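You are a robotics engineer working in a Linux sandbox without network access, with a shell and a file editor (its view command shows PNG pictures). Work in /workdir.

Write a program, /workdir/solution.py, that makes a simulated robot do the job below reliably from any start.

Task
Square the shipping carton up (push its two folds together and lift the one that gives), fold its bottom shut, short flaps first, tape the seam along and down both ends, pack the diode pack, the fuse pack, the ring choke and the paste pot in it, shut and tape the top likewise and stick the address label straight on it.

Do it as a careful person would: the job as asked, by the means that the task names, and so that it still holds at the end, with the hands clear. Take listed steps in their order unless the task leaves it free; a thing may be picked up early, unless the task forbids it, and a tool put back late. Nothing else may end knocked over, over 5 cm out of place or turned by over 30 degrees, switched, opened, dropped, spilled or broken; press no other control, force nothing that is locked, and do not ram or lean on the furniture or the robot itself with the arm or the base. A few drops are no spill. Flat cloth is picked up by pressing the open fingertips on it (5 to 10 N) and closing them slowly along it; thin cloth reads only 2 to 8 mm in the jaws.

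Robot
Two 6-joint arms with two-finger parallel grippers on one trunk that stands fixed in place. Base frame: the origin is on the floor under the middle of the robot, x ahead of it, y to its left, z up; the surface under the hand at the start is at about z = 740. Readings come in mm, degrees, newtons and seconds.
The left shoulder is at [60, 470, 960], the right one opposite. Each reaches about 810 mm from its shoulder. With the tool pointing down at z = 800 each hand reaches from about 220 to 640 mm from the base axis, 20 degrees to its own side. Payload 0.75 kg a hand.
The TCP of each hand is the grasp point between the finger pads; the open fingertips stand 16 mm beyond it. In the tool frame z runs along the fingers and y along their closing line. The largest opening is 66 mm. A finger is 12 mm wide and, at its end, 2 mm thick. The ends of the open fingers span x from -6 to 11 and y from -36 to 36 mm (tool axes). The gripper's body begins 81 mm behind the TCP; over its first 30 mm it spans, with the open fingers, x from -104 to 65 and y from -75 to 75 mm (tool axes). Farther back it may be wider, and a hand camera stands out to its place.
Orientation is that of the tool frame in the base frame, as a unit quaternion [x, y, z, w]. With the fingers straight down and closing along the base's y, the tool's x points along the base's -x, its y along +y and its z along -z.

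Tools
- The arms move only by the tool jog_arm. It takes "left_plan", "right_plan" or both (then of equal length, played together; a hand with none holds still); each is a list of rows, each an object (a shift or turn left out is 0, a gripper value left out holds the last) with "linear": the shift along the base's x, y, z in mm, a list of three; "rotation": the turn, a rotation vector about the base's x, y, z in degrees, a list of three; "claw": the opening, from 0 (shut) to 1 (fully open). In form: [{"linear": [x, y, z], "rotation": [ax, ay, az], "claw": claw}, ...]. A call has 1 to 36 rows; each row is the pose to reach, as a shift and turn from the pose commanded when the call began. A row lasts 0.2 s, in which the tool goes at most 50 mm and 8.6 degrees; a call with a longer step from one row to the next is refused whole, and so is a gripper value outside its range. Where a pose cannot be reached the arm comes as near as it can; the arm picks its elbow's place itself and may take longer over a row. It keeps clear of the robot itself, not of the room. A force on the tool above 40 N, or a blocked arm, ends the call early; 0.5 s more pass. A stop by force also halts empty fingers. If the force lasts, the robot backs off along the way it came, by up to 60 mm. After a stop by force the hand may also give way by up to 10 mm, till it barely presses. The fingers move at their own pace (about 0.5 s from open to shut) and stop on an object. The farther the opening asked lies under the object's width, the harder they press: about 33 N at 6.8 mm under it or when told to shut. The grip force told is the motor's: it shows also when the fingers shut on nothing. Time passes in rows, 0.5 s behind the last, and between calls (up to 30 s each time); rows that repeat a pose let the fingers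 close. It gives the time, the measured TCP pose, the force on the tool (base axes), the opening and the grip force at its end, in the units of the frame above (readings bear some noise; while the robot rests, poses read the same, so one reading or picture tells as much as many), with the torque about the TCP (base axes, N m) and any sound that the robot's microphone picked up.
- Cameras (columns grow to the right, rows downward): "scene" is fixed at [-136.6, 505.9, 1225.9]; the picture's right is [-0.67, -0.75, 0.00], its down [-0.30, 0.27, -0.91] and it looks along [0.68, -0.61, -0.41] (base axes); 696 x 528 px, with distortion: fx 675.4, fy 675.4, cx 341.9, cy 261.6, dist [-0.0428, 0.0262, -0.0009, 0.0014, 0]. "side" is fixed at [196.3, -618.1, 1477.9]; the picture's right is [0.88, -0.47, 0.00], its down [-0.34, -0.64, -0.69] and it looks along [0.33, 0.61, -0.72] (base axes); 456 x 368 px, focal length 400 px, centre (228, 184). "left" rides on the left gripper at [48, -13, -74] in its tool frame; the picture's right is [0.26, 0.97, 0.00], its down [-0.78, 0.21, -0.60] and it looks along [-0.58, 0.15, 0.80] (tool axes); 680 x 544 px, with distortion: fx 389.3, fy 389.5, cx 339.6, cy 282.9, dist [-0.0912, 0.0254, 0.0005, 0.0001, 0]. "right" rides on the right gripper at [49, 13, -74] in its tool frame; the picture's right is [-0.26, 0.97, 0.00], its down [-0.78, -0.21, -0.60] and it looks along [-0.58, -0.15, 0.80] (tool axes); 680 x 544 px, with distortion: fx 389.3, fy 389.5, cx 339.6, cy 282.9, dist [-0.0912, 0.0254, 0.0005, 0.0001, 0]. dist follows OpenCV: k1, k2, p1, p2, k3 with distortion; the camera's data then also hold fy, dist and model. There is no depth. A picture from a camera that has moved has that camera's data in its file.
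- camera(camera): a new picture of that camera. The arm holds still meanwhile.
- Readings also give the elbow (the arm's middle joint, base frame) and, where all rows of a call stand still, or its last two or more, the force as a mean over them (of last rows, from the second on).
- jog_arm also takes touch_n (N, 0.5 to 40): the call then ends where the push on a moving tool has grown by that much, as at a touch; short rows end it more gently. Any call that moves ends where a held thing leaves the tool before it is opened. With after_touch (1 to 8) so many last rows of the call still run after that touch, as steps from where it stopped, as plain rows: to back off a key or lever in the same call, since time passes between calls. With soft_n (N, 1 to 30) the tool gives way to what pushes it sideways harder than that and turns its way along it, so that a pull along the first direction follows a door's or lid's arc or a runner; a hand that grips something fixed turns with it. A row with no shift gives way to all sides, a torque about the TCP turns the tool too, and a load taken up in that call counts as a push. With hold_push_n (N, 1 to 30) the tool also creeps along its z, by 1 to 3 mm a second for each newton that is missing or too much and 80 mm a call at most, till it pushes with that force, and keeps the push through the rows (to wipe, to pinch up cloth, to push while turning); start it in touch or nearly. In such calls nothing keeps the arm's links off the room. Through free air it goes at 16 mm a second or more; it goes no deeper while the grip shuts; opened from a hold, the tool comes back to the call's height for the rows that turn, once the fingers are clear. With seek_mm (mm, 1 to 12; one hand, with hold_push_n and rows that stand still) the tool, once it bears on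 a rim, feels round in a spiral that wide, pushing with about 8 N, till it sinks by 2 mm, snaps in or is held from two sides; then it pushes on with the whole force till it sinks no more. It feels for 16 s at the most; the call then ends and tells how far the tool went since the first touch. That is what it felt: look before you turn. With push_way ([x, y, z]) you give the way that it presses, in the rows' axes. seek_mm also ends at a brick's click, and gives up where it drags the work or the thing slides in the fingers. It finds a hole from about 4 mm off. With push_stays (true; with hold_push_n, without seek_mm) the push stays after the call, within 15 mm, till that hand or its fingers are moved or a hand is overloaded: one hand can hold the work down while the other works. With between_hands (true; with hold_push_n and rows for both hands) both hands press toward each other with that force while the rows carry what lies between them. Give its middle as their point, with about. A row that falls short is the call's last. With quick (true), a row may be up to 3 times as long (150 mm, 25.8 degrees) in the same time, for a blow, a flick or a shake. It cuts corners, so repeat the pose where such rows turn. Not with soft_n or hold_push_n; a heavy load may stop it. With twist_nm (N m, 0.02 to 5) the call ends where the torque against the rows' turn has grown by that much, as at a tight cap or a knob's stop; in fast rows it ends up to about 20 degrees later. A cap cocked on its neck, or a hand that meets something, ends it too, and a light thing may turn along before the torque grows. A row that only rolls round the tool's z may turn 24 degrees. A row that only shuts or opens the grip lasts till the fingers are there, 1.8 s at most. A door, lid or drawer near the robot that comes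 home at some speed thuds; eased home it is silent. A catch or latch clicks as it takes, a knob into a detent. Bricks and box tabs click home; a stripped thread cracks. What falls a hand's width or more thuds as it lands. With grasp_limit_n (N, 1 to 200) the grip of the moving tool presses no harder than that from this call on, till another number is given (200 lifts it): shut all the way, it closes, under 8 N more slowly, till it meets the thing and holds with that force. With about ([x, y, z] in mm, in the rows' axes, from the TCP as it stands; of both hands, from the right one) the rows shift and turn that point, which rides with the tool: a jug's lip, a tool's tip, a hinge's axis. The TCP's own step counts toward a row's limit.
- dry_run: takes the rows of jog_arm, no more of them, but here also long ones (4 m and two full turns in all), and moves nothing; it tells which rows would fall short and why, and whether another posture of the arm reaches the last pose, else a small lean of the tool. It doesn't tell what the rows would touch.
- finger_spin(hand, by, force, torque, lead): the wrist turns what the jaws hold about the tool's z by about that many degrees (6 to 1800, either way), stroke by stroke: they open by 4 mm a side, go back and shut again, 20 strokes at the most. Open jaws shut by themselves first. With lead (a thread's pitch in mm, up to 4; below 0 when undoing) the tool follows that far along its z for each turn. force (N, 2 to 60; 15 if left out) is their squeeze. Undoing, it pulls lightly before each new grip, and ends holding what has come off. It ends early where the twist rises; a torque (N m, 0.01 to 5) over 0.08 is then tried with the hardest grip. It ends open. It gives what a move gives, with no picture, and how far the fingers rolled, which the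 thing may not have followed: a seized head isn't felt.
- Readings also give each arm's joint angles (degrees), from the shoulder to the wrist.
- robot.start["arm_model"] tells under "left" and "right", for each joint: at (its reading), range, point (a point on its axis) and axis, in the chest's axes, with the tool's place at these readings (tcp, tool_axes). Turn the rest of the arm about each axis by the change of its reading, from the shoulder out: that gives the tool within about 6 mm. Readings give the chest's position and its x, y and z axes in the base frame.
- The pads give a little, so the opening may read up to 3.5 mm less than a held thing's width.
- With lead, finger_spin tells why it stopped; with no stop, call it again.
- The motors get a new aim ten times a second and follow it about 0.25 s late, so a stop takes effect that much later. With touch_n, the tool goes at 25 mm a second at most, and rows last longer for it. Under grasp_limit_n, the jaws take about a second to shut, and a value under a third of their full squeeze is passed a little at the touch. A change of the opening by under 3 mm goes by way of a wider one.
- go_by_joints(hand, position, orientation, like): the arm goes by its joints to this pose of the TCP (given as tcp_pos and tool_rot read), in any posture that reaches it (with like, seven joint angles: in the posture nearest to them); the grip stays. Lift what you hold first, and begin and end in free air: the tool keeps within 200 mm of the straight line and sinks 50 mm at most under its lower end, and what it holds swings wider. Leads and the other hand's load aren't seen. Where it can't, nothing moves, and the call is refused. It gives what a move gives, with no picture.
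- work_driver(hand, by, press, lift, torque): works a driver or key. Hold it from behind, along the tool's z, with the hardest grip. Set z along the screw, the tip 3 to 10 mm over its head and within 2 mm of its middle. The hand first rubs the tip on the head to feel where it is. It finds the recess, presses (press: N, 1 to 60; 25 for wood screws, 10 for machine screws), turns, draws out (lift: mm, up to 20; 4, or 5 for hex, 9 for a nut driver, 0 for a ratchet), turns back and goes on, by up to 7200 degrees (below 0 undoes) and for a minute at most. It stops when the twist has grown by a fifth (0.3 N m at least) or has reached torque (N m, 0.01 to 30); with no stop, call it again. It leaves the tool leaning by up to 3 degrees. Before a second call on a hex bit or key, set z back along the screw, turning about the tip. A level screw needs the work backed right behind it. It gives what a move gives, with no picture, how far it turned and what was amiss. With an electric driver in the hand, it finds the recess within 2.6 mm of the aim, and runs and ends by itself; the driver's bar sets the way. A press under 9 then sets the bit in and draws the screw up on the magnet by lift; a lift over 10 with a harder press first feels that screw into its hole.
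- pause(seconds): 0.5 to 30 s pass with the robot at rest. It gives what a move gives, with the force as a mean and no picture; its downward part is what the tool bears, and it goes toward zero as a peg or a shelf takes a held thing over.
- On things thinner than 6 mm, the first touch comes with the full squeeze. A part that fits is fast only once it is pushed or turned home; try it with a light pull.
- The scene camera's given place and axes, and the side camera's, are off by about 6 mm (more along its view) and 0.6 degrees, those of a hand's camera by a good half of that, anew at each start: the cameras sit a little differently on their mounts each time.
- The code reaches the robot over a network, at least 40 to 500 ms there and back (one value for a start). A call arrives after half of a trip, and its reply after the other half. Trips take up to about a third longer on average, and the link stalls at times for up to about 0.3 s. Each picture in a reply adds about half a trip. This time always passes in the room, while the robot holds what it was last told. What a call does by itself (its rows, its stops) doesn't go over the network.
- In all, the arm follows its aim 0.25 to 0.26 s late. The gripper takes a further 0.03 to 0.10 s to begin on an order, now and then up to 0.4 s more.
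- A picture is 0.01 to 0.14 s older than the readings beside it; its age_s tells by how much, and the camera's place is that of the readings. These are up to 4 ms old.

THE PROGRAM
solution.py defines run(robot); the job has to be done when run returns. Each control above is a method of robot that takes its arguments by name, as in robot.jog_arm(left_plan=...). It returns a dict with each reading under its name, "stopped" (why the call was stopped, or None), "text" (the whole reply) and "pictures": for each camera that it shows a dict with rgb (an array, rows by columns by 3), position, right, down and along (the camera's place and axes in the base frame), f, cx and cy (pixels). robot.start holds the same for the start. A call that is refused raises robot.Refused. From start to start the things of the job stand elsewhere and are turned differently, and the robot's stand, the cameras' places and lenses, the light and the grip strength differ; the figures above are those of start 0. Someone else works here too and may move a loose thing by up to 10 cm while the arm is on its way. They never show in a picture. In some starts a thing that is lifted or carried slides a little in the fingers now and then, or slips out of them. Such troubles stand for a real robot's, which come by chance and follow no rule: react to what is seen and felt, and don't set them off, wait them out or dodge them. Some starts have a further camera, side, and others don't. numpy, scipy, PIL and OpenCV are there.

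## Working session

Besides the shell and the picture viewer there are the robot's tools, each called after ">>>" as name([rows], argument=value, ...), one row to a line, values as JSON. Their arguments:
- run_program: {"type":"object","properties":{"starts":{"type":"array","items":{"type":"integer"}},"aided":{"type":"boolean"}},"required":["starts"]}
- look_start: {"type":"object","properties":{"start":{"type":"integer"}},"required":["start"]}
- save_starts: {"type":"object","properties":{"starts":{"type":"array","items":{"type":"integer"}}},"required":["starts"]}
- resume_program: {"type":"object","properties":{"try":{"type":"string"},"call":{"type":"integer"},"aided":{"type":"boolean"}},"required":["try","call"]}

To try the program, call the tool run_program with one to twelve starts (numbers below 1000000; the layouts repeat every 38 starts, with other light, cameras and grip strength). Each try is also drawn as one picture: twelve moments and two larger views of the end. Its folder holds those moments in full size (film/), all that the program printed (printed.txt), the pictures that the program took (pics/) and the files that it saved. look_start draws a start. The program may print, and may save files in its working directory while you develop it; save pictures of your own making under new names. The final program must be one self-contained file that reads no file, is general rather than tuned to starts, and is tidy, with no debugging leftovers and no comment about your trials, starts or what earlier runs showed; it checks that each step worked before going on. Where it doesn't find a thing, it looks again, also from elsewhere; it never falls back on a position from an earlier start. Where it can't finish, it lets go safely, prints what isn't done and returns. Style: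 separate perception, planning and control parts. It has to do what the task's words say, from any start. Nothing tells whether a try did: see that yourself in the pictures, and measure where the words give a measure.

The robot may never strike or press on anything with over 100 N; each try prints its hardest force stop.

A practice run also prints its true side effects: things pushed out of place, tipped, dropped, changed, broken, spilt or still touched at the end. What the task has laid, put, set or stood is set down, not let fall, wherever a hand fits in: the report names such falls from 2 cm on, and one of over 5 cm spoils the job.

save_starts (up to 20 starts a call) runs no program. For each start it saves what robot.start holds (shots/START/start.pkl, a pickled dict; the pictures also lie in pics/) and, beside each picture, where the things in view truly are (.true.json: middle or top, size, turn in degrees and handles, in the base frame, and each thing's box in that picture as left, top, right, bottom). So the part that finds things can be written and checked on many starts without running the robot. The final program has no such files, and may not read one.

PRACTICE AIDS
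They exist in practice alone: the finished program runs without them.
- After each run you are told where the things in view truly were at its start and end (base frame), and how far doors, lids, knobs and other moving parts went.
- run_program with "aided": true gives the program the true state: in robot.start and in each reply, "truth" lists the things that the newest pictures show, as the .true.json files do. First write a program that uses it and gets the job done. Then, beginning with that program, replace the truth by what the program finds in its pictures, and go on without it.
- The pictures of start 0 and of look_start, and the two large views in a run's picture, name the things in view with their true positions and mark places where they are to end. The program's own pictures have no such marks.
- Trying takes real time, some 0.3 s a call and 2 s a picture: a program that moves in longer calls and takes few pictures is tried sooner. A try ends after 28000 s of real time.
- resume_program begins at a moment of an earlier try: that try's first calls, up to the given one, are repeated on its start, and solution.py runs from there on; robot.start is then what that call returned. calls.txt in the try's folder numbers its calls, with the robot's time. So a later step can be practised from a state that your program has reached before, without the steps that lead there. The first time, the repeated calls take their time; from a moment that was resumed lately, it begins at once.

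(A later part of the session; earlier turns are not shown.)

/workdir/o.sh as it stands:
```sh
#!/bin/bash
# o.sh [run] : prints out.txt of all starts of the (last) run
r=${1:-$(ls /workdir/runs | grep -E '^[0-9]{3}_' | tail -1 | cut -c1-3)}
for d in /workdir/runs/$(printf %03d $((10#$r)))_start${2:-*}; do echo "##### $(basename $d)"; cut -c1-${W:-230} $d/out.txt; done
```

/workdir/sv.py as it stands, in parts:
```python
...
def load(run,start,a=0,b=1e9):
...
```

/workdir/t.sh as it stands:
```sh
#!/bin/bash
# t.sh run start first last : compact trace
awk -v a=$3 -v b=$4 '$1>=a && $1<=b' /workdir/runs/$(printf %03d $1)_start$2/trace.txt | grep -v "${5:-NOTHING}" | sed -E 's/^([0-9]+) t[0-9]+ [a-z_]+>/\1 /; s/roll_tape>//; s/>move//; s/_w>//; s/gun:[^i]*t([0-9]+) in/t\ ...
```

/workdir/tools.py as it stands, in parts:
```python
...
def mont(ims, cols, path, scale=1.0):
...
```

```bash
cd /workdir && for s in 1 3 8 10 12 15 23 30; do tail -1 runs/070_start$s/out.txt; done; ./o.sh 70 30 | cut -c1-200; nproc
```

```text
== end call 651 t1682 real 2315 cpu 138
== end call 670 t0 real 2149 cpu 146
== end call 677 t1611 real 2286 cpu 155
== end call 525 t0 real 1796 cpu 99
== end call 827 t2041 real 2852 cpu 128
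== end call 1028 t0 real 3202 cpu 151
== end call 676 t1611 real 2194 cpu 134
== end call 707 t0 real 2467 cpu 114
##### 070_start30
== 0 calibrating the cameras call 0 t0 real 0
== 1 finding the things call 36 t119 real 154
== 2 making room call 52 t0 real 215
== 3 opening the carton call 67 t0 real 264
67   drag [ 450. -174.] -90
86   see mine[ 450 -104  739]y-90 sk2 up[0 0 0 0] -> mine[ 453 -101  739]y-92 sk2 up[0 0 0 0] | true lw=2 c[ 453 -100  742]y-92t0
115   see mine[ 453 -101  741]y-92 sk21 up[0 0 0 0] -> mine[452 -99 741]y-91 sk22 up[0 0 0 0] | true lw=22 c[451 -99 742]y-91t0
== 4 squaring the carton call 115 t0 real 413
133   see mine[452 -99 741]y-91 sk90 up[0 0 0 0] -> mine[456 -93 741]y-90 sk92 up[0 0 0 0] | true  c[456 -93 742]y-90t0
== 5 standing the carton up call 133 t0 real 500
133   draw [ 392. -156.] -90
146   see mine[ 320 -159  855]y-90 sk92 up[0 0 0 0] -> mine[ 322 -156  855]y-90 sk88 up[0 0 0 0] | true  c[ 321 -157  856]y-90t90
== 6 folding the short bottom flaps call 146 t0 real 573
164   see mine[ 322 -158  855]y-90 sk90 up[73 73  0  0] -> mine[ 325 -157  855]y-90 sk90 up[67 48  0  0] | true lbf=68 rbf=75 c[ 324 -156  856]y-90t90
TROUBLE a short flap sprang back @ 164 fold_short_flaps>_t
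170   see mine[ 325 -157  855]y-90 sk90 up[67 48  0  0] -> mine[ 326 -159  855]y-90 sk90 up[67 48  0  0] | true lbf=68 rbf=75 c[ 324 -156  856]y-90t90
189   see mine[ 326 -159  855]y-90 sk90 up[73 73  0  0] -> mine[ 327 -158  855]y-90 sk90 up[62 56  0  0] | true lbf=68 rbf=76 c[ 326 -156  856]y-89t90
== 7 folding the long bottom flaps call 189 t0 real 719
189   draw [ 408. -134.] 0
202   see mine[ 408 -206  855]y0 sk90 up[73 73  0  0] -> mine[ 406 -207  855]y-1 sk90 up[73 73  0  0] | true lbf=68 rbf=76 c[ 403 -208  856]y0t90
244   see mine[ 406 -207  855]y-1 sk90 up[88 88 52 52] -> mine[ 410 -178  855]y-0 sk90 up[88 88 49 43] | true bbf=51 btf=8 fbf=43 c[ 406 -178  856]y0t90
== 8 taping the bottom call 244 t0 real 894
244   carry [ 410. -142.] 0
264   see mine[ 410 -214  855]y-0 sk90 up[88 88 49 43] -> mine[ 406 -214  855]y-2 sk90 up[88 88 49 43] | true bbf=51 fbf=43 c[ 403 -214  856]y-2t90
277   see mine[ 406 -214  855]y-2 sk90 up[90 90 90 90] -> mine[ 408 -210  855]y-2 sk90 up[90 90 90 90] | true btf=7 ftf=2 c[ 404 -213  856]y-1t90
TROUBLE the tape does not take on the far end @ 322 tape>roll_tape>_t
336   see mine[ 408 -210  855]y-2 sk90 up[90 90 90 90] -> mine[ 401 -191  855]y7 sk90 up[90 90 92 46] | true bbf=53 btf=9 fbf=53 c[ 397 -192  856]y9t90
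336   carry [ 392. -120.] 2
356   see mine[ 395 -192  855]y2 sk90 up[90 90 92 46] -> mine[ 394 -192  855]y5 sk90 up[90 90 92 46] | true bbf=53 btf=8 fbf=53 c[ 390 -193  856]y6t90
365   see mine[ 394 -192  855]y5 sk90 up[90 90 90 90] -> mine[ 392 -190  855]y6 sk90 up[90 90 90 90] | true btf=8 c[ 390 -194  856]y6t90
TROUBLE the tape does not take on the far end @ 407 tape>roll_tape>_t
409 !! ['heard: snap']
421   see mine[ 392 -190  855]y6 sk90 up[90 90 90 90] -> mine[ 389 -183  855]y11 sk90 up[90 90 92 76] | true bbf=53 btf=9 fbf=53 c[ 383 -183  856]y12t90
421   carry [ 386. -112.] 1
441   see mine[ 388 -184  855]y1 sk90 up[90 90 92 76] -> mine[ 386 -185  855]y5 sk90 up[90 90 92 76] | true bbf=53 fbf=53 c[ 381 -185  856]y5t90
451   see mine[ 386 -185  855]y5 sk90 up[90 90 90 90] -> mine[ 384 -185  855]y5 sk90 up[90 90 90 90] | true btf=7 c[ 381 -187  856]y6t90
480 !! ['heard: rip, rip']
485 !! ['heard: rip, rip, rip']
486 !! ['heard: rip, rip, rip']
500 !! ['heard: snap']
516   see mine[ 384 -185  855]y5 sk90 up[90 90 90 90] -> mine[ 386 -188  855]y5 sk90 up[90 90 92 92] | true ftf=2 c[ 382 -188  856]y6t90
== 9 turning the carton over call 516 t0 real 1872
516   carry [ 380. -117.] 5
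534   see mine[ 386 -188  843]y5 sk90 up[90 90 90 90] -> mine[ 395 -182  843]y3 sk90 up[90 90 90 90] | true btf=8 c[ 395 -184  843]y93t87
534   carry [ 391. -111.] -177
547 !! ['heard: thud']
553   see mine[ 395 -182  788]y-177 sk90 up[90 90 90 90] -> mine[ 513 -194  788]y174 sk90 up[90 90 90 90] | true btf=8 c[ 516 -194  787]y174t90
== 10 packing the diode pack call 553 t0 real 2002
553   draw [ 508. -220.] 0
567   see mine[ 508 -292  788]y0 sk90 up[0 0 0 0] -> mine[ 505 -292  788]y1 sk90 up[0 0 0 0] | true btf=8 c[ 509 -291  787]y-180t90
613   see mine[ 505 -292  788]y1 sk90 up[0 0 0 0] -> mine[ 500 -299  788]y1 sk90 up[0 0 0 0] | true  c[ 509 -291  787]y-179t90
== 11 packing the fuse pack call 615 t0 real 2178
TROUBLE the fuse pack was not found @ 639 pack>fetch_good>find_good>find>_t
645   see mine[ 500 -299  788]y1 sk90 up[0 0 0 0] -> mine[ 505 -291  788]y1 sk90 up[0 0 8 2] | true btf=7 c[ 509 -291  787]y-179t90
TROUBLE the fuse pack was not found @ 656 pack>fetch_good>find_good>find>_t
662   see mine[ 505 -291  788]y1 sk90 up[0 0 8 2] -> mine[ 505 -291  788]y1 sk90 up[0 0 8 2] | true btf=7 c[ 509 -291  787]y-179t90
TROUBLE the fuse pack was not found @ 673 pack>fetch_good>find_good>find>_t
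679   see mine[ 505 -291  788]y1 sk90 up[0 0 8 2] -> mine[ 505 -291  788]y1 sk90 up[0 0 8 2] | true btf=7 c[ 509 -291  787]y-179t90
TROUBLE the fuse pack was not found @ 690 pack>fetch_good>find_good>find>_t
696   see mine[ 505 -291  788]y1 sk90 up[0 0 8 2] -> mine[ 506 -292  788]y1 sk90 up[0 0 8 2] | true btf=7 c[ 509 -291  787]y-179t90
TROUBLE the fuse pack was not found @ 707 pack>fetch_good>find_good>find>_t
707 FAILED ("Trouble(Trouble('the fuse pack was not found'))", ['attempt'])
== end call 707 t0 real 2467 cpu 114
2
```

```bash
cd /workdir && ./t.sh 70 30 535 552
```

```text
536 carry>approach>travel |l [328 3 812] e[1 0 0] F[1 0 4] g0.3/19 btf=8 c[395 -184 843]y93t87 
537 carry>approach>travel |r [327 -234 805] e[0 -1 -3] F[3 -1 1] g0.4/19 btf=8 c[395 -184 843]y93t87 
540 carry>approach |l [322 -18 792] e[0 -1 0] F[-5 7 3] g0.3/18 |r [340 -210 794] e[1 0 -1] F[-4 -3 5] g0.4/20 btf=8 c[395 -184 843]y93t87 
541 carry |l [325 -37 792] e[2 0 1] F[-8 10 4] g0.3/19 |r [339 -191 794] e[1 -1 -1] F[-3 -2 5] g0.4/19 btf=8 c[395 -184 843]y93t87 
542 carry>stay |l [319 -41 792] e[-4 -4 1] F[-4 8 4] g0.3/19 |r [336 -186 793] e[-2 4 -2] F[-3 -6 2] g0.4/19 btf=10 ftf=2 c[394 -189 843]y83t87 
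543 carry |l [303 -42 848] e[-4 -4 1] F[8 -9 -5] g0.3/18 |r [317 -185 848] e[-5 6 1] F[0 0 -8] g0.4/20 btf=11 ftf=2 c[391 -199 864]y175t93 
544 carry |l [306 -43 873] e[-6 -5 -1] F[-2 3 -5] g0.3/19 |r [321 -186 873] e[-5 5 0] F[-6 -4 2] g0.4/20 btf=12 ftf=2 c[396 -200 860]y176t97 
545 carry |l [327 -43 858] e[-9 -7 4] F[-9 10 3] g0.3/18 |r [344 -183 853] e[-4 6 1] F[-7 -4 2] g0.4/20 btf=12 ftf=3 c[435 -187 847]y177t89 
546 carry |l [329 -43 851] e[-8 -7 5] F[1 -1 5] g0.3/18 |r [344 -184 845] e[-3 6 2] F[-6 -4 3] g0.4/20 btf=12 ftf=3 c[440 -186 849]y177t89 
547 carry |l [337 -17 845] e[2 0 -2] F[9 -10 -5] g0.3/18 |r [348 -210 844] e[-1 -1 -1] F[8 3 -7] g0.4/20 btf=8 c[516 -194 787]y174t90 heard: thud
548 carry>leave |l [342 5 867] e[1 1 -2] F[9 -9 -4] g0.3/19 |r [364 -232 857] e[0 -1 -2] F[0 1 -6] g0.4/20 btf=8 c[516 -194 787]y174t90 
550 see>see_carton>look>travel |l [300 53 1049] e[1 -1 0] F[1 -1 -6] g65.6/0 btf=8 c[516 -194 787]y174t90 
552 see>see_carton>look>travel |r [266 -246 1043] e[0 -1 0] F[3 2 2] g65.7/0 btf=8 c[516 -194 787]y174t90 
```

```bash
cd /workdir && grep -n "def squeeze_frame" -A95 prog/d_stages.py
```

```text
327:def squeeze_frame(start, goal):
328-    """In the carton's frame: the middle between the fingertips, x toward the right hand's wall and z up.
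329-
330-    For a quarter turn it lies low on the side that is to rise, so that the carton's own weight turns it.
331-    Also returns half the width there and the angle of that turn.
332-    """
333-    rotation = start.frame[:3, :3]
334-    axis = int(abs(rotation[1, 1]) > 0.6 * abs(rotation[1, 0]) and abs(rotation[2, 1]) < 0.5)
335-    up, rising = rotation[2].round(), goal.frame[2, :3].round()
336-    axes = axes_from(up, -np.sign(rotation[1, axis]) * np.eye(3)[axis])
337-    roll = atan2(rising @ axes[:, 1], rising @ up)
338-    return pose(axes, (rising * (84, 0, 62) - up * (48, 0, 62)) * (abs(roll) > 1)), OUTER[axis], roll
339-
340-
341-def carry_way(scene, start, goal):
342-    """The carton lifted, rolled about the line between the hands, and set down."""
343-    grip, _, roll = squeeze_frame(start, goal)
344-    first, last = (carton.frame @ pose(grip[:3, :3]) for carton in (start, goal))
345-    swing = wrap(yaw_of(last) - yaw_of(first))
346-    frames = [pose(rot_z(yaw_of(first) + share * swing) @ rot_x(share * roll) @ grip[:3, :3].T,
347-                   (1 - share) * first[:3, 3] + share * last[:3, 3]) for share in np.linspace(0, 1, 13)]
348-    lifts = np.interp(range(13), (0, 7, 10, 12), (3, 16, 16, 6)) * (abs(roll) > 1)
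349-    return [start] + [start.at(frame).on(scene.table + lift) for frame, lift in zip(frames, lifts)] + [goal]
350-
351-
352-def pivoting(rotation, point, normal):
353-    """Tool pose whose foremost fingertip corner, or the middle of such an edge, meets a face at the point."""
354-    depths = TIP @ rotation.T @ normal
355-    return with_tip_at(rotation, point, np.average(TIP, 0, np.exp((depths.min() - depths) / 0.4)))
356-
357-
358-def plan_carry(scene, start, goal):
359-    """A fingertip on each of two opposite walls. The right hand turns with the carton, so as not to brake it."""
360-    grip, half, roll = squeeze_frame(start, goal)
361-    way = carry_way(scene, start, goal)
362-
363-    def left(value, carton, out):
364-        held = carton.frame @ grip
365-        follows, stance = value
366-        level = rot_z(yaw_of(held if follows else start.frame @ grip))
367-        return pivoting(level @ stance, apply(held, -(half + out) * X), -held[:3, 0])
368-
369-    def right(stance, carton, out):
370-        return carton.frame @ grip @ pivoting(stance, (half + out) * X, X)
371-
372-    turning = abs(wrap(yaw_of(goal.frame @ grip) - yaw_of(start.frame @ grip))) > 15
373-    rolls = (-180, -120, -60, 0, 60, 120)
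374-    pivots = [(cost, (follows, stance)) for follows in ((1, 0) if turning else (1,))
375-              for cost, stance in stances((180, 160, 200, 140, 220), (45, 35, 55, 65), rolls)]
376-    drivers = [(cost + abs(tilt) / 20, rot_x(tilt - roll / 2) @ stance) for tilt in (0, -15, 15, -30, 30)
377-               for cost, stance in stances((0,), (50, 40, 60), rolls)]
378-    cartons = [way[k] for k in (0, 0, 4, 7, 10, -1, -1)]
379-    plan = plan_hands(scene, list(zip(cartons, (20, 0, 0, 0, 0, 0, 20))), cartons,
380-                      Wish('left', left, pivots, standoff=30), Wish('right', right, drivers, standoff=30))
381-    return Plan(min(plan.score, passage(scene, way[1::2])), plan.tools)
382-
383-
384-def plan_tumble(scene, carton):
385-    """Where the carton is to be after the next quarter turn that brings its shut end down."""
386-    def scores(there):
387-        yield plan_carry(scene, carton, there).score
388-        if carton.standing:
389-            yield plan_carry(scene, there, tumbled(there, way)).score
390-
391-    def tumbled(start, angle):
392-        return start.at(start.frame @ pose(rot_y(angle))).on(scene.table)
393-
394-    found = []
395-    for way in (90, -90):
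396-        if tumbled(carton, way).frame[2, 2] < 0.5:
397-            found.append(best_place(tumbled(carton, way), (), scores, 0))
398-    return max(found, key=lambda pair: pair[0])[1]
399-
400-
401-@functools.cache
402-def pinches(index):
403-    """Grips on the edge of a flap, in its frame, each with a cost."""
404-    return [(abs(along) / 20 + abs(slant) / 15, pose(rot_x(slant) @ axes_from(-Z, side * Y), (BOARD / 2, along, FLAP - 15)))
405-            for along in ((0,) if index < 2 else (0, -40, 40)) for slant in (0, -18, 18, -35, 35, -50, 50) for side in (-1, 1)]
406-
407-
408-def plan_pinch(scene, way):
409-    """One hand holds a flap that stands straight out, and leads the carton along the way."""
410-    start = way[0]
411-
412-    def tool(grip, carton):
413-        return carton.frame @ grip
414-
415-    options = [(cost + 2 * (index < 2), inverse(start.frame) @ start.flap(index, 0) @ grip) for index in range(4)
416-               if abs(start.up[index]) < 15 and start.flap(index, 0)[2, 3] > scene.table + 40 for cost, grip in pinches(index)]
417-    return max((plan_hands(scene, [(carton,) for carton in way], way, Wish(hand, tool, options, 30)) for hand in HANDS[::-1]),
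418-               key=lambda plan: plan.score)
419-
420-
421-def best_way(scene, start, goal):
422-    """The clearance on a way to the goal, and that way: over the bench, or with a quarter turn."""
```

```bash
cd /workdir && for s in 1 3 8 12 30; do echo "#### $s"; a=$(grep "== 9 " runs/070_start$s/out.txt | sed -E 's/.*call ([0-9]+).*/\1/'); b=$(grep "== 10 " runs/070_start$s/out.txt | sed -E 's/.*call ([0-9]+).*/\1/'); ./t.sh 70 $s $a $b "travel\|leave\|approach\|settle" | sed -E 's/ F\[[^]]*\] g[0-9.\/]*//g; s/btf=[0-9]* ?//; s/ftf=[0-9]* ?//' ; done; cat tmp/fk1.txt
```

```text
#### 1
275 carry |l [335 -27 792] e[1 1 0] |r [344 -181 795] e[0 0 -1] c[422 -175 856]y2t90 
276 carry>stay |r [342 -178 794] e[-2 2 -1] |l [331 -30 792] e[-3 -3 0] c[421 -174 856]y2t90 
277 carry |l [307 -33 886] e[-7 -5 0] |r [320 -176 889] e[-4 5 2] c[420 -178 891]y-1t88 
278 carry |l [316 -32 942] e[-6 -5 0] |r [327 -176 941] e[-4 6 -1] c[383 -185 856]y-134t92 
279 carry |l [347 -34 938] e[-9 -7 6] |r [357 -173 933] e[-4 7 2] c[436 -168 844]y87t87 
280 carry |l [348 -36 937] e[-8 -9 13] |r [359 -174 925] e[-3 6 2] c[438 -168 843]y85t87 
281 carry |l [356 -7 924] e[1 0 -2] |r [362 -200 925] e[0 0 0] c[438 -168 843]y92t87 
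292 carry |l [366 -20 795] e[1 1 0] |r [381 -173 796] e[-1 0 -2] c[438 -168 843]y92t87 
293 carry>stay |r [379 -170 796] e[-2 3 -1] |l [363 -24 795] e[-3 -3 0] c[438 -169 843]y90t87 
294 carry |l [347 -25 849] e[-3 -3 -1] |r [361 -170 850] e[-4 4 0] c[438 -168 851]y180t89 
295 carry |l [348 -25 872] e[-7 -4 -5] |r [364 -169 875] e[-5 5 0] c[400 -169 801]y-179t91 
296 carry |l [373 -24 856] e[-6 -3 0] |r [386 -168 856] e[-5 5 2] c[434 -166 789]y-179t90 
297 carry |l [374 -25 852] e[-5 -5 4] |r [389 -168 850] e[-2 5 3] c[437 -166 787]y-178t90 
298 carry |l [378 0 848] e[0 0 -2] |r [393 -193 847] e[1 -1 -1] c[437 -166 787]y-178t90 
#### 3
289 carry |l [328 -19 786] e[1 0 0] |r [332 -173 788] e[0 0 -1] c[411 -169 856]y0t90 
290 carry>stay |l [328 -21 786] e[1 -2 -1] |r [332 -172 787] e[0 0 -2] c[411 -170 856]y0t90 
291 carry |l [304 -21 879] e[-3 -2 -2] |r [308 -169 883] e[-3 4 2] c[411 -177 892]y-4t88 
292 carry |l [305 -27 936] e[-9 -8 0] |r [312 -166 937] e[-6 7 2] c[417 -171 843]y83t87 
293 carry |l [336 -31 939] e[-12 -12 12] |r [343 -166 926] e[-5 7 0] c[446 -173 845]y43t87 
294 carry |l [338 -34 939] e[-11 -14 19] |r [344 -166 918] e[-4 6 0] c[451 -172 845]y45t87 
295 carry |l [351 -1 919] e[2 -2 -2] |r [350 -192 919] e[1 1 -1] c[456 -172 843]y85t87 
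306 carry |l [401 -18 789] e[1 -1 0] |r [394 -171 787] e[-1 0 -2] c[457 -174 843]y86t87 
307 carry>stay |l [401 -19 789] e[1 -2 0] |r [394 -171 787] e[-1 0 -2] c[456 -174 843]y81t87 
308 carry |l [385 -16 839] e[1 0 -5] |r [376 -167 844] e[-1 3 0] c[457 -172 852]y174t90 
309 carry |l [386 -18 866] e[-2 -1 -5] |r [378 -168 871] e[-2 2 0] c[421 -172 806]y173t92 
310 carry |l [410 -19 849] e[-3 -1 -2] |r [401 -169 852] e[-2 2 1] c[454 -172 792]y174t90 
311 carry |l [413 -19 842] e[0 0 0] |r [403 -169 846] e[0 3 2] c[460 -172 787]y174t90 
312 carry |l [416 2 841] e[1 1 -4] |r [403 -192 845] e[1 0 -1] c[459 -173 787]y174t90 
#### 8
335 carry |l [328 -48 788] e[1 1 0] |r [321 -202 788] e[-1 0 -1] c[400 -198 856]y-2t90 
336 carry>stay |r [320 -200 787] e[-1 2 -2] |l [322 -52 788] e[-5 -4 0] c[400 -198 856]y-3t90 
337 carry |l [299 -53 880] e[-8 -5 -2] |r [297 -196 882] e[-3 4 1] c[398 -205 891]y-7t88 
338 carry |l [305 -54 934] e[-11 -6 -4] |r [303 -195 936] e[-3 6 0] c[406 -189 843]y89t87 
339 carry |l [338 -59 940] e[-11 -9 12] |r [335 -199 928] e[-2 4 1] ltf=3 c[426 -192 844]y76t87 
340 carry |l [340 -60 940] e[-9 -10 20] |r [338 -200 922] e[1 4 3] ltf=3 c[427 -193 843]y87t87 
341 carry |l [350 -30 918] e[0 0 -3] |r [337 -224 920] e[1 -1 -1] c[427 -193 843]y89t87 
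354 carry |l [368 -48 791] e[0 1 1] |r [363 -202 787] e[-1 -1 -1] c[427 -193 843]y89t87 
355 carry>stay |r [361 -198 787] e[-3 3 -2] |l [365 -52 791] e[-4 -4 1] c[427 -194 844]y83t87 
356 carry |l [348 -52 843] e[-5 -3 -2] |r [343 -197 845] e[-3 4 0] c[428 -192 853]y179t90 
357 carry |l [349 -53 868] e[-9 -5 -4] |r [347 -197 874] e[-3 4 0] c[395 -194 803]y-179t92 
358 carry |l [375 -53 852] e[-8 -4 0] |r [371 -197 856] e[-3 4 0] c[427 -192 788]y-180t89 
359 carry |l [377 -54 850] e[-6 -5 6] |r [373 -197 851] e[-1 4 3] c[429 -192 787]y-180t90 
360 carry |l [383 -29 842] e[0 0 -3] |r [375 -221 849] e[1 0 -1] c[429 -192 787]y-180t90 
#### 12
372 carry |l [315 -39 790] e[0 1 0] |r [316 -193 794] e[0 0 2] c[395 -189 856]y0t90 
373 carry>stay |l [315 -40 789] e[0 0 -1] |r [316 -192 794] e[1 1 2] c[396 -188 857]y0t90 
374 carry |l [292 -40 880] e[-3 -1 -4] |r [291 -191 885] e[-3 2 1] c[392 -198 892]y-5t88 
375 carry |l [298 -42 937] e[-5 -3 -3] |r [296 -190 937] e[-4 3 -1] c[351 -198 855]y174t91 
376 carry |l [330 -44 931] e[-7 -3 1] |r [327 -191 929] e[-4 3 0] c[387 -192 847]y146t87 
377 carry |l [331 -43 922] e[-6 -3 0] |r [329 -191 921] e[-2 2 0] c[395 -192 844]y102t87 
378 carry |l [338 -21 920] e[1 0 -3] |r [330 -213 923] e[0 0 0] c[395 -194 843]y82t87 
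390 carry |l [349 -37 792] e[1 1 0] |r [329 -190 790] e[-1 0 -1] c[395 -194 843]y82t87 
391 carry>stay |l [350 -39 793] e[2 -1 0] |r [330 -190 790] e[0 0 -1] c[395 -195 843]y82t87 
392 carry |l [332 -35 844] e[0 1 -3] |r [311 -186 847] e[-1 1 1] c[395 -194 849]y169t89 
393 carry |l [334 -37 868] e[-3 -1 -6] |r [315 -187 874] e[-1 1 0] c[359 -192 806]y169t92 
394 carry |l [358 -40 853] e[-3 -1 -1] |r [337 -191 856] e[-2 1 0] c[392 -194 791]y170t89 
395 carry |l [361 -40 846] e[-1 0 0] |r [339 -190 850] e[-1 1 3] c[395 -195 787]y169t90 
396 carry |l [364 -18 844] e[0 2 -3] |r [336 -211 850] e[0 0 0] c[395 -195 787]y169t90 
#### 30
523 carry |l [290 -46 789] e[1 1 0] |r [307 -200 787] e[0 -1 -4] c[382 -188 856]y6t90 
524 carry>stay |l [287 -50 789] e[-2 -3 0] |r [306 -197 788] e[-1 3 -3] c[382 -187 857]y5t90 
525 carry |l [266 -53 883] e[-4 -4 -1] |r [282 -196 884] e[-4 6 0] c[382 -195 891]y1t88 
526 carry |l [272 -53 939] e[-6 -5 0] |r [289 -194 937] e[-3 7 -1] c[354 -193 849]y122t89 
527 carry |l [302 -52 936] e[-9 -7 7] |r [320 -192 929] e[-3 6 1] c[392 -184 844]y84t87 
528 carry |l [303 -51 924] e[-8 -6 3] |r [321 -192 921] e[-2 6 1] c[397 -184 844]y114t87 
529 carry |l [310 -26 921] e[1 -1 -2] |r [325 -217 921] e[0 0 -2] c[395 -184 843]y93t87 
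541 carry |l [325 -37 792] e[2 0 1] |r [339 -191 794] e[1 -1 -1] c[395 -184 843]y93t87 
542 carry>stay |l [319 -41 792] e[-4 -4 1] |r [336 -186 793] e[-2 4 -2] c[394 -189 843]y83t87 
543 carry |l [303 -42 848] e[-4 -4 1] |r [317 -185 848] e[-5 6 1] c[391 -199 864]y175t93 
544 carry |l [306 -43 873] e[-6 -5 -1] |r [321 -186 873] e[-5 5 0] c[396 -200 860]y176t97 
545 carry |l [327 -43 858] e[-9 -7 4] |r [344 -183 853] e[-4 6 1] c[435 -187 847]y177t89 
546 carry |l [329 -43 851] e[-8 -7 5] |r [344 -184 845] e[-3 6 2] c[440 -186 849]y177t89 
547 carry |l [337 -17 845] e[2 0 -2] |r [348 -210 844] e[-1 -1 -1] c[516 -194 787]y174t90 heard: thud
```

```bash
cd /workdir && for s in 1 3 8 10 12 15 23 30; do echo "#### $s"; grep -E "close>|roll_tape>press>|roll_tape>lay>" runs/070_start$s/trace.txt | grep -E "gun|roll_tape" | sed -E 's/^([0-9]+) t[0-9]+ [a-z_]+>/\1 /; s/roll_tape>//; s/>roll>move//; s/fetch_gun>//; s/gun:[^i]*t([0-9]+) intool/t\1 /; s/\[ +/[/g; s/ +/ /g; s/\|r \[[^]]*\] //; s/[a-z]+f=[0-9]+ //g; s/c\[[^]]*\]//; s/t90 / /; s/F\[[^]]*\] //' | cut -c1-120; done; cat tmp/fk1.txt
```

```text
#### 1
220 close>stay e[0 0 -1] g19.5/33 y-1 t0 [-48 15 -10] M0.03
229 press e[2 -2 -5] g19.5/33 y-1 t91 [-51 20 -14] M-0.72 heard: rip
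230 press e[2 -2 -5] g19.5/33 y-1 t91 [-51 20 -14] M-0.78
231 press e[2 -2 -5] g19.5/33 y-1 t91 [-51 21 -14] M-0.93
232 lay e[2 -1 -6] g19.9/33 y-1 t91 [-51 21 -14] M-0.76 heard: rip
#### 3
231 close>stay e[-1 -1 0] g20.0/32 y-1 t0 [-46 16 -14] M-0.06
240 press e[2 -1 -3] g20.1/32 y-1 t91 [-43 19 -13] M-0.75 heard: rip
241 press e[1 -1 -3] g20.1/32 y-1 t91 [-42 19 -13] M-0.76
242 press e[1 -1 -3] g20.1/32 y-1 t91 [-42 19 -13] M-0.95
243 lay e[2 -1 -4] g20.2/32 y-1 t91 [-42 19 -13] M-0.83 heard: rip
#### 8
277 close>stay e[-1 0 0] g19.8/33 y-3 t0 [-51 19 -14] M-0.07
286 press e[1 1 -3] g19.8/33 y-3 t91 [-48 18 -9] M-0.69 heard: rip
287 press e[1 1 -3] g19.8/33 y-3 t91 [-48 18 -9] M-0.72
288 press e[1 1 -3] g19.8/33 y-3 t91 [-47 18 -9] M-0.88
289 lay e[1 1 -3] g20.3/33 y-3 t91 [-47 18 -9] M-0.89 heard: rip, rip
#### 10
326 close>stay e[1 0 0] g19.8/33 y0 t0 [-42 20 -6] M-0.01
334 press e[0 -2 -1] g19.6/33 y0 t89 [-51 15 -14] M-0.69 heard: rip
335 press e[0 -2 -1] g19.6/34 y0 t89 [-51 15 -14] M-0.80
336 press e[0 -1 0] g19.6/33 y0 t89 [-50 15 -14] M-0.86
337 lay e[0 -1 4] g19.7/33 y0 t89 [-51 16 -14] M-0.62 heard: rip
#### 12
242 close>stay e[0 0 -1] g19.9/27 y0 t0 [-55 18 -12] M0.05
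251 press e[1 1 -2] g19.9/27 y0 t92 [-50 21 -7] M-0.57
252 press e[0 1 -1] g20.0/27 y0 t93 [-50 21 -7] M-0.79 heard: rip
253 press e[0 1 -1] g20.0/27 y0 t93 [-50 22 -7] M-0.76
254 press e[0 2 -1] g20.2/27 y0 t93 [-50 23 -6] M-0.86
255 press e[-1 2 -1] g20.2/27 y0 t93 [-50 24 -6] M-0.86 heard: rip
256 press e[-1 2 -1] g20.7/27 y0 t92 [-51 24 -7] M-0.88
257 lay e[-2 3 -4] g20.9/27 y0 t92 [-50 24 -6] M-0.84 heard: rip
313 close>stay e[-1 -1 0] g20.1/27 y0 t0 [-55 17 -11] M0.01
322 press e[3 0 -6] g20.2/28 y0 t91 [-51 21 -7] M-0.56
323 press e[2 0 -7] g20.2/27 y0 t91 [-51 22 -7] M-0.80 heard: rip
324 press e[2 0 -7] g20.2/27 y0 t91 [-51 23 -7] M-0.86
325 lay e[1 2 -9] g20.4/28 y0 t91 [-50 24 -7] M-0.72 heard: rip
689 close>stay e[-2 0 -1] g19.8/27 y179 t0 [-55 17 -13] M0.04
697 press e[1 0 -6] g19.9/27 y179 t92 [-51 22 -7] M-0.67
698 press e[0 0 -6] g19.7/27 y179 t92 [-51 22 -6] M-0.82 heard: rip
699 press e[0 0 -5] g20.0/26 y179 t93 [-51 23 -6] M-0.76
700 press e[0 0 -5] g20.5/26 y179 t93 [-51 23 -7] M-0.83
701 press e[-1 1 -4] g20.6/27 y179 t93 [-51 24 -6] M-0.93
702 lay e[-2 3 -8] g20.7/27 y179 t93 [-50 25 -6] M-0.80 heard: rip
#### 15
256 close>stay e[3 1 3] g22.0/33 y-3 t0 [-42 15 -10] M-0.02
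264 press e[2 0 -6] g22.0/34 y-3 t94 [-44 20 -8] M-0.53
265 press e[2 0 -6] g22.0/33 y-3 t94 [-45 21 -8] M-0.76
266 press e[2 0 -5] g22.0/34 y-3 t94 [-45 20 -8] M-0.90
267 lay e[3 0 -7] g21.8/33 y-3 t94 [-45 21 -8] M-0.78
272 press e[1 1 -1] g21.7/34 y-3 t94 [-45 20 -8] M-0.61
273 press e[0 1 -1] g22.0/33 y-3 t94 [-45 21 -8] M-0.79
274 press e[-1 1 0] g22.0/33 y-3 t94 [-45 22 -8] M-0.90
275 press e[-1 1 0] g22.3/33 y-3 t94 [-45 22 -8] M-0.85
276 press e[-2 1 0] g22.6/33 y-2 t94 [-45 24 -8] M-0.89
277 press e[-4 4 0] g23.1/33 y-2 t94 [-44 25 -8] M-1.01
278 lay e[-4 7 -4] g23.1/33 y-1 t94 [-44 25 -8] M-0.91
283 press e[2 2 -7] g21.5/33 y-1 t97 [-47 19 -6] M-0.39
284 press e[1 2 -7] g21.5/33 y-1 t97 [-48 20 -6] M-0.78
285 press e[1 2 -7] g22.1/33 y-1 t97 [-48 22 -7] M-0.89
286 press e[-1 3 -6] g22.4/33 y-1 t96 [-48 24 -7] M-0.91
287 press e[-3 6 -6] g23.0/33 y0 t96 [-46 25 -7] M-1.02
288 press e[-5 8 -5] g23.4/33 y0 t96 [-46 27 -7] M-0.99
289 lay e[-8 12 -7] g23.8/33 y1 t96 [-46 28 -7] M-1.05
345 close>stay e[1 1 0] g19.8/33 y-3 t0 [-44 15 -12] M0.04
354 press e[1 1 -2] g19.7/33 y-3 t90 [-46 20 -15] M-0.69 heard: rip
355 press e[1 1 -2] g19.7/33 y-3 t90 [-46 20 -14] M-0.78
356 press e[1 1 -1] g20.1/33 y-3 t90 [-46 20 -14] M-0.93
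357 lay e[2 1 -5] g20.1/33 y-3 t90 [-46 20 -15] M-0.94 heard: rip
835 close>stay e[-1 0 0] g20.0/33 y180 t0 [-47 15 -13] M-0.05
842 press e[1 -1 -5] g20.0/33 y180 t91 [-48 20 -15] M-0.73 heard: rip
843 press e[2 -1 -4] g20.0/33 y180 t91 [-48 20 -15] M-0.83 heard: rip
844 press e[1 -1 -4] g19.9/33 y180 t91 [-48 20 -14] M-0.87
845 lay e[1 0 -6] g20.0/32 y180 t91 [-49 20 -15] M-0.89 heard: rip
#### 23
262 close>stay e[1 1 0] g20.1/32 y-2 t0 [-51 20 -13] M0.05
271 press e[1 0 0] g20.3/33 y-2 t94 [-43 17 -4] M-0.65
272 press e[2 0 0] g20.0/32 y-2 t94 [-43 18 -4] M-0.82 heard: rip
273 press e[2 0 0] g20.0/33 y-2 t94 [-43 18 -4] M-0.90
274 lay e[0 0 4] g20.0/33 y-2 t94 [-42 17 -5] M-0.64 heard: rip
#### 30
287 close>stay e[4 -2 1] g21.1/25 y-1 t0 [-46 17 -10] M0.04
296 press e[2 -3 0] g20.7/25 y-1 t106 [-44 19 0] M-0.46
297 press e[1 0 1] g20.8/25 y-1 t105 [-44 20 1] M-0.63
298 press e[0 0 1] g21.5/26 y-1 t105 [-44 22 0] M-0.70
299 press e[-5 6 1] g21.5/25 y2 t105 [-44 22 0] M-0.69
300 press e[-5 6 2] g21.8/25 y3 t105 [-44 23 1] M-0.76
301 press e[-8 10 2] g22.0/25 y5 t105 [-44 23 0] M-0.69
302 lay e[-10 13 4] g22.1/25 y7 t106 [-44 23 0] M-0.54
307 press e[-6 6 -8] g20.8/25 y7 t106 [-47 19 1] M-0.15
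308 press e[-5 6 -6] g20.8/25 y7 t106 [-47 19 1] M-0.49
309 press e[-5 7 -6] g21.3/25 y7 t106 [-47 20 2] M-0.66
310 press e[-7 9 -6] g21.6/26 y7 t106 [-46 23 1] M-0.76
311 press e[-9 12 -6] g22.2/25 y7 t106 [-45 24 1] M-0.85
312 press e[-11 14 -6] g22.7/25 y7 t106 [-45 26 1] M-0.85
313 lay e[-14 18 -7] g24.1/25 y7 t106 [-44 27 1] M-0.84
316 press e[-4 9 -9] g20.0/25 y7 t106 [-49 18 2] M0.02
317 press e[-4 9 -8] g20.0/25 y7 t106 [-50 19 1] M-0.49
318 press e[-5 9 -7] g20.2/25 y7 t106 [-49 20 2] M-0.75
319 press e[-7 12 -7] g20.7/25 y7 t106 [-49 22 1] M-0.87
320 press e[-9 15 -6] g21.6/25 y7 t107 [-48 24 2] M-0.85
321 press e[-12 19 -6] g22.8/25 y7 t107 [-48 26 2] M-0.96
322 lay e[-16 25 -8] g23.3/25 y10 t107 [-48 27 2] M-0.90
373 close>stay e[2 0 0] g20.2/25 y6 t0 [-48 17 -11] M0.03
380 press e[5 0 -8] g20.2/25 y6 t96 [-46 18 -8] M-0.52
381 press e[4 -1 -8] g20.5/25 y6 t96 [-46 19 -7] M-0.71
382 press e[3 0 -7] g20.9/25 y7 t96 [-45 21 -8] M-0.72
383 press e[2 1 -7] g21.0/25 y7 t96 [-45 21 -8] M-0.85
384 press e[1 1 -6] g20.9/25 y7 t96 [-46 21 -7] M-0.84
385 press e[1 2 -6] g21.0/25 y7 t96 [-45 22 -8] M-0.90
386 lay e[1 4 -9] g21.5/25 y7 t96 [-45 22 -8] M-0.79
390 press e[1 1 -2] g20.2/25 y7 t96 [-47 18 -8] M-0.52
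391 press e[0 1 -2] g20.5/25 y7 t96 [-47 20 -8] M-0.83
392 press e[-1 1 -3] g20.7/25 y7 t96 [-47 21 -7] M-0.83
393 press e[-3 4 -2] g20.9/24 y8 t96 [-47 22 -7] M-0.80
394 press e[-5 6 -1] g21.3/25 y9 t96 [-46 23 -7] M-0.88
395 press e[-7 8 -2] g21.7/26 y9 t96 [-46 24 -8] M-0.93
396 lay e[-8 11 -4] g22.4/26 y10 t97 [-46 25 -8] M-0.85
401 press e[-1 3 -8] g19.9/25 y10 t97 [-49 18 -7] M-0.53
402 press e[-1 3 -8] g19.9/25 y10 t97 [-49 20 -7] M-0.75 heard: rip
403 press e[-3 4 -7] g21.0/26 y10 t97 [-49 22 -7] M-0.83
404 press e[-6 8 -7] g21.9/24 y10 t97 [-49 24 -6] M-0.93
405 press e[-8 10 -8] g22.5/25 y10 t97 [-48 26 -6] M-1.01
406 press e[-10 11 -8] g23.0/25 y11 t97 [-48 27 -7] M-0.98
407 lay e[-12 16 -10] g23.5/25 y12 t98 [-48 27 -7] M-0.94
461 close>stay e[-2 -1 -1] g19.3/24 y6 t0 [-51 17 -13] M0.08
470 press e[2 -1 -3] g19.9/25 y6 t94 [-49 18 -9] M-0.59
471 press e[1 -1 -2] g20.0/26 y6 t94 [-49 19 -9] M-0.73
472 press e[1 0 -2] g20.3/25 y6 t94 [-49 19 -10] M-0.74 heard: rip
473 press e[0 0 -2] g20.2/25 y6 t94 [-48 21 -10] M-0.79
474 press e[-1 1 -1] g20.9/25 y6 t94 [-48 22 -10] M-0.84
475 press e[-1 1 -1] g21.0/25 y6 t94 [-48 21 -10] M-0.85
476 lay e[-3 4 -5] g21.6/25 y6 t94 [-48 23 -10] M-0.82 heard: rip
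```

```bash
cd /workdir && cat tmp/fk1.txt | tail -50 | cut -c1-200; cat off.py; for s in 1 12 15 23 30; do echo "## $s"; grep -E "fetch_gun>(close|move)" runs/070_start$s/trace.txt | sed -E 's/^([0-9]+) t[0-9]+ [a-z_]+>/\1 /; s/fetch_gun>//; s/\[ +/[/g; s/ +/ /g;  s/[a-z]+f=[0-9]+ //g; s/c\[[^]]*\]y[-0-9]*t90//; s/ M.*//' | grep -v "g4[34]" | cut -c1-150; done
```

```text
15 ok [0:0s] [1:1s] shove[  4. 240.] [2:1s] drag(438,-198,-95) [3:14s] [4:1s] draw(392,-156,-90) [5:17s] [6:1s] draw(396,-122,0) [7:4s] [8:3s] carry(396,-122,0) carry(396,-122,-180) [9:14s] draw(460,-
16 ok [0:0s] [1:0s] shove[-50. 173.] [2:0s] drag(438,-186,-100) [3:11s] [4:2s] draw(392,-156,-90) [5:13s] [6:1s] draw(408,-134,-0) [7:3s] [8:2s] carry(408,-134,-0) carry(408,-134,180) [9:4s] draw(412,
"""offline helpers for perception"""
import sys,time;sys.path.insert(0,'/workdir/prog')
from c_perception import *
from tools import *
np.set_printoptions(precision=1,suppress=True,linewidth=200)
def views(run,start=None,cal=None):
    out=[]
    for s in shots(run,start):
        if s['cam'] not in HANDS: continue
        v=View(s['cam'],s['pic'],s['readings'],s['frame'],s['arms']);v.truth=s['truth'];v.fresh=s['fresh'];v.n=s['n'];v.stage=s['stage'];v.tagged=s.get('tag')
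        if cal: v.frame=forward(v.hand,v.readings+cal[v.hand][0])@cal[v.hand][1]
        out.append(v)
    return out
def balanced(V):
    T={h:table_tint([v for v in V if v.hand==h]) for h in HANDS if any(v.hand==h for v in V)}
    for v in V: v.balance(T[v.hand])
    return V
def overlay(v,parts,im=None,col=(255,0,255)):
    im=v.rgb.copy() if im is None else im;w,m=cover(v,parts);e=m>cv2.erode(m,np.ones((3,3),np.uint8));im[w][e]=col;return im
def votes(v,colour): return np.dstack([((colour(v)*v.seen+1)*127).astype(np.uint8)]*3)
## 1
220 close>stay |r [474 -426 743] e[0 0 -1] F[4 0 8] g19.5/33  gun:[527 -418 769]y-8t0 intool[-48 15 -10]
221 move |r [474 -300 855] e[-2 1 -4] F[-14 -3 -3] g19.5/33  gun:[529 -330 848]y-45t35 intool[-51 17 -11]
222 move |r [481 -381 949] e[-1 1 -1] F[-10 2 0] g19.5/33  gun:[500 -411 896]y141t91 intool[-51 19 -13]
223 move |r [482 -381 994] e[0 1 -2] F[1 0 -12] g19.5/33  gun:[501 -411 939]y118t91 intool[-52 19 -14]
## 12
242 close>stay |r [474 -608 741] e[0 0 -1] F[1 -1 4] g19.9/27  gun:[522 -571 769]y20t0 intool[-55 18 -12]
243 move |r [464 -405 856] e[0 -1 -1] F[-14 0 -2] g19.9/27  gun:[524 -426 848]y-38t36 intool[-52 21 -11]
244 move |r [479 -493 947] e[0 -1 -1] F[-7 5 0] g19.9/27  gun:[491 -521 893]y92t93 intool[-51 21 -6]
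245 move |r [480 -494 993] e[1 -1 0] F[2 -1 -10] g19.9/27  gun:[493 -521 940]y72t93 intool[-50 21 -5]
313 close>stay |r [478 -608 742] e[-1 -1 0] F[0 0 6] g20.1/27  gun:[526 -571 769]y21t0 intool[-55 17 -11]
314 move |r [464 -404 855] e[-1 0 -2] F[-14 0 -2] g20.2/27  gun:[525 -424 846]y-38t35 intool[-53 22 -10]
315 move |r [479 -493 947] e[0 0 -1] F[-8 5 0] g20.2/27  gun:[490 -521 893]y102t92 intool[-51 21 -6]
316 move |r [479 -493 992] e[0 0 -2] F[0 0 -11] g20.2/27  gun:[491 -520 937]y82t92 intool[-51 21 -6]
689 close>stay |r [485 -607 740] e[-2 0 -1] F[-4 1 5] g19.8/27  gun:[533 -570 769]y21t0 intool[-55 17 -13]
690 move |r [468 -403 856] e[-1 0 -1] F[-14 0 -2] g19.8/27  gun:[530 -423 847]y-38t36 intool[-52 22 -11]
691 move |r [479 -494 947] e[-1 -1 -1] F[-7 4 1] g19.8/27  gun:[490 -521 893]y98t92 intool[-51 21 -5]
692 move |r [479 -493 991] e[0 -1 -2] F[1 -1 -12] g19.8/27  gun:[491 -521 938]y82t92 intool[-50 21 -6]
## 15
256 close>stay |r [407 -546 743] e[3 1 3] F[-7 0 5] g22.0/33  gun:[449 -523 769]y9t0 intool[-42 15 -10]
257 move |r [465 -382 857] e[3 -1 2] F[-12 0 -2] g22.0/32  gun:[514 -409 850]y-45t37 intool[-46 14 -8]
258 move |r [533 -493 947] e[3 -1 0] F[-8 5 0] g22.0/33  gun:[539 -523 900]y81t93 intool[-44 17 -9]
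259 move |r [533 -494 992] e[4 -1 0] F[2 -1 -11] g22.0/33  gun:[540 -523 945]y72t94 intool[-44 17 -9]
345 close>stay |r [410 -548 740] e[1 1 0] F[2 -2 5] g19.8/33  gun:[454 -525 769]y10t0 intool[-44 15 -12]
346 move |r [462 -380 856] e[-3 2 0] F[-13 0 -3] g19.7/33  gun:[514 -409 853]y-44t33 intool[-47 15 -14]
347 move |r [531 -494 944] e[1 -1 -2] F[-9 5 0] g19.7/33  gun:[535 -530 897]y-144t89 intool[-45 17 -16]
348 move |r [531 -494 990] e[2 -1 -1] F[4 -2 -12] g19.7/34  gun:[536 -530 943]y-62t90 intool[-45 17 -16]
835 close>stay |r [406 -549 740] e[-1 0 0] F[-1 0 6] g20.0/33  gun:[452 -524 769]y10t0 intool[-47 15 -13]
836 move |r [460 -379 857] e[-2 1 1] F[-13 1 -3] g20.0/33  gun:[514 -410 852]y-44t33 intool[-50 14 -14]
837 move |r [530 -493 944] e[1 0 -2] F[-9 6 -1] g20.0/32  gun:[534 -528 894]y-157t90 intool[-47 16 -15]
838 move |r [530 -493 991] e[0 0 0] F[0 0 -11] g20.0/33  gun:[534 -528 941]y34t90 intool[-47 16 -16]
## 23
262 close>stay |r [434 -463 740] e[1 1 0] F[-5 -1 4] g20.1/32  gun:[486 -440 769]y3t0 intool[-51 20 -13]
263 move |r [487 -342 854] e[1 0 -1] F[-13 -1 -3] g20.0/32  gun:[540 -366 850]y-47t37 intool[-44 22 -11]
264 move |r [530 -494 943] e[1 -1 -3] F[-9 4 0] g20.3/32  gun:[542 -519 895]y73t93 intool[-45 20 -3]
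265 move |r [531 -494 988] e[2 -1 -4] F[2 -1 -11] g20.3/32  gun:[543 -519 940]y69t94 intool[-44 20 -3]
## 30
287 close>stay |r [392 -483 742] e[4 -2 1] F[-5 0 3] g21.1/25  gun:[443 -478 769]y-14t0 intool[-46 17 -10]
288 move |r [480 -395 857] e[2 -2 1] F[-11 0 -2] g20.8/25  gun:[524 -431 850]y-57t38 intool[-46 18 -7]
289 move |r [531 -546 946] e[1 -3 -1] F[-8 5 0] g20.7/25  gun:[544 -564 896]y74t106 intool[-47 20 4]
290 move |r [531 -546 990] e[2 -3 -3] F[4 -2 -12] g20.7/25  gun:[545 -564 939]y73t107 intool[-48 20 4]
373 close>stay |r [392 -478 741] e[2 0 0] F[1 -1 5] g20.2/25  gun:[445 -475 769]y-15t0 intool[-48 17 -11]
374 move |r [481 -393 856] e[2 -1 0] F[-11 0 -3] g20.2/26  gun:[526 -431 849]y-58t37 intool[-48 18 -8]
375 move |r [531 -544 946] e[1 -2 -1] F[-8 6 -1] g20.2/25  gun:[541 -573 895]y83t95 intool[-48 20 -6]
376 move |r [532 -545 990] e[3 -2 -2] F[3 -3 -11] g20.2/25  gun:[543 -573 939]y77t95 intool[-48 20 -6]
461 close>stay |r [390 -480 740] e[-2 -1 -1] F[0 0 6] g19.3/24  gun:[446 -478 769]y-14t0 intool[-51 17 -13]
462 move |r [479 -396 857] e[-1 -2 0] F[-10 0 -1] g19.3/25  gun:[527 -437 849]y-58t36 intool[-51 18 -11]
463 move |r [529 -543 947] e[-1 -1 -1] F[-8 5 0] g19.3/25  gun:[538 -573 893]y88t94 intool[-51 20 -8]
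464 move |r [530 -544 991] e[0 -1 -2] F[2 -2 -11] g19.3/25  gun:[539 -573 937]y83t94 intool[-50 19 -8]
```

```bash
cd /workdir && ./t.sh 70 15 249 256 | sed -E 's/[a-z]+f=[0-9]+ //g; s/c\[[^]]*\]y[-0-9]*t90//'; ./t.sh 70 30 281 287| sed -E 's/[a-z]+f=[0-9]+ //g; s/c\[[^]]*\]y[-0-9]*t90//'; cut -c150-600 tmp/fk1.txt; sed -n 170,205p prog/b_models.py; ls runs/031_start0/pics | tail -5; ls runs/033_start0/pics | tail; ls runs/036_start0/pics | tail
```

```text
250 fetch_gun>travel |r [404 -547 820] e[0 0 0] F[1 0 3] g43.9/0  t0 tool[-46 16 67] M-0.04
252 fetch_gun |r [402 -546 752] e[-2 0 0] F[0 0 4] g43.9/0  t0 tool[-47 15 -1] M-0.05
253 fetch_gun>settle |r [403 -547 751] e[-1 0 -1] F[-6 1 2] g43.9/0  t0 tool[-46 16 -2] M0.05
254 fetch_gun>settle |r [405 -546 752] e[1 0 0] F[-1 0 -6] g43.9/0  t0 tool[-44 15 -1] M0.04
255 fetch_gun |r [407 -546 743] e[3 1 3] F[-5 1 4] g43.9/0  t0 tool[-43 15 -10] M-0.02
256 fetch_gun>close>stay |r [407 -546 743] e[3 1 3] F[-7 0 5] g22.0/33  t0 tool[-42 15 -10] M-0.02
282 fetch_gun |r [386 -481 753] e[-2 0 0] F[2 0 4] g43.8/0  t0 tool[-51 17 0] M-0.06
283 fetch_gun>settle |r [391 -482 754] e[3 -1 1] F[-6 0 2] g43.8/0  t0 tool[-46 16 1] M0.08
284 fetch_gun>settle |r [385 -480 752] e[-3 1 -2] F[5 0 -1] g43.8/0  t0 tool[-53 16 -2] M-0.04
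285 fetch_gun>settle |r [390 -482 754] e[2 -1 1] F[1 0 -6] g43.8/0  t0 tool[-47 17 1] M0.03
286 fetch_gun |r [391 -483 742] e[3 -1 1] F[-4 0 5] g43.8/0  t0 tool[-46 17 -10] M-0.01
287 fetch_gun>close>stay |r [392 -483 742] e[4 -2 1] F[-5 0 3] g21.1/25  t0 tool[-46 17 -10] M0.04
396,-122,0) carry(396,-122,-180) [9:14s] draw(460,-172,0) [10:4s] [11:3s] [12:2s] [13:2s] draw(454,-132,-60) [14:7s] draw(408,-120,0) [15:3s] [16:2s] carry(380,-70,0) [17:2s] carry(388,-182,0) shove[  -6. -120.] shove[  -6. -120.] [18:5s] {'calls': 516, 'rows': 5258, 'pics': 112} 85s
y(408,-134,-0) carry(408,-134,180) [9:4s] draw(412,-232,0) [10:2s] [11:2s] [12:1s] [13:1s] draw(406,-168,-45) [14:6s] draw(408,-120,-0) [15:2s] [16:2s] carry(404,-70,0) [17:2s] carry(400,-110,0) shove[ 22. -87.] shove[ 22. -87.] [18:3s] {'calls': 512, 'rows': 5190, 'pics': 112} 58s

def flat_carton(middle):
    return Carton(middle @ pose(None, (-WIDTH / 2, 0, 0)) @ LYING, FLAT)


# The tape gun's frame lies in its roller: x from the handle to the nose, z along the roller.
GUN_HALF = 29.0
GUN_WEIGHT, GUN_MIDDLE = 5.0, np.array([-113, 43, 0.0])
GUN_BLOCKS = (((-162, 4, -29), (-52, 114, 29)), ((-296, 20, -29), (-160, 44, 20)), ((-60, -14, -29), (14, 40, 35)))
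GUN_BALLS = np.vstack([balls_in((-296, 21, -14), (-160, 43, 14), 13), balls_in((-60, -12, -29), (12, 12, 40), 12),
                       balls_in((-50, 12, -29), (-8, 30, 29), 9),
                       [(-107 + 36 * cos(a), 59 + 36 * sin(a), z, 20) for a in range(0, 360, 30) for z in (-9, 9)]])
ROLLER = 12.5

FEEDER_SIZE, FEEDER_DRAG = np.array([110, 120, 75.0]), 12.0
LABEL_SIZE = np.array([114, 76.0])
TRAY_SIZE = np.array([210, 170, 12.0])
TRAY_FLOOR = 5.0
GOODS = {'diode pack': np.array([80, 45, 28.0]), 'fuse pack': np.array([60, 40, 30.0]),
         'ring choke': np.array([46, 46, 22.0]), 'paste pot': np.array([46, 46, 30.0])}
ROUND = ('ring choke', 'paste pot')


def standing(frame, size):
    """The block of a thing whose frame lies in the middle of its foot."""
    return block(frame, size * (-0.5, -0.5, 0), size * (0.5, 0.5, 1))


def load_balls(name, grip):
    """The balls, in the tool's frame, of a thing that is held at the pose grip in its own frame."""
    if name == 'label':
        return np.array([(0, 0, 30, 45.0), (0, -45, 50, 45)])
    size = GOODS.get(name)
    return moved_balls(inverse(grip), GUN_BALLS if size is None else balls_in(size * (-0.5, -0.5, 0), size * (0.5, 0.5, 1), 10))


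227_right.png
231_right.json
231_right.png
232_scene.json
232_scene.png
243_scene.json
243_scene.png
244_left.json
244_left.png
246_scene.json
246_scene.png
247_left.json
247_left.png
248_side.json
248_side.png
270_scene.json
270_scene.png
272_scene.json
272_scene.png
274_scene.json
274_scene.png
276_scene.json
276_scene.png
278_scene.json
278_scene.png
```

```bash
cd /workdir && python - <<'E'
from sv import *
V=load(70,15,251,251)+load(70,30,281,281)
ims=[v.rgb for v in V]
for f in ('runs/033_start0/pics/231_right.png','runs/036_start0/pics/272_scene.png'): ims.append(cv2.imread(f)[...,::-1].copy())
mont(ims,2,'tmp/a.png',0.9)
E
```

```text
[ WARN:0@0.637] global loadsave.cpp:275 findDecoder imread_('runs/033_start0/pics/231_right.png'): can't open/read file: check file path/integrity
Traceback (most recent call last):
  File "<stdin>", line 4, in <module>
TypeError: 'NoneType' object is not subscriptable
```

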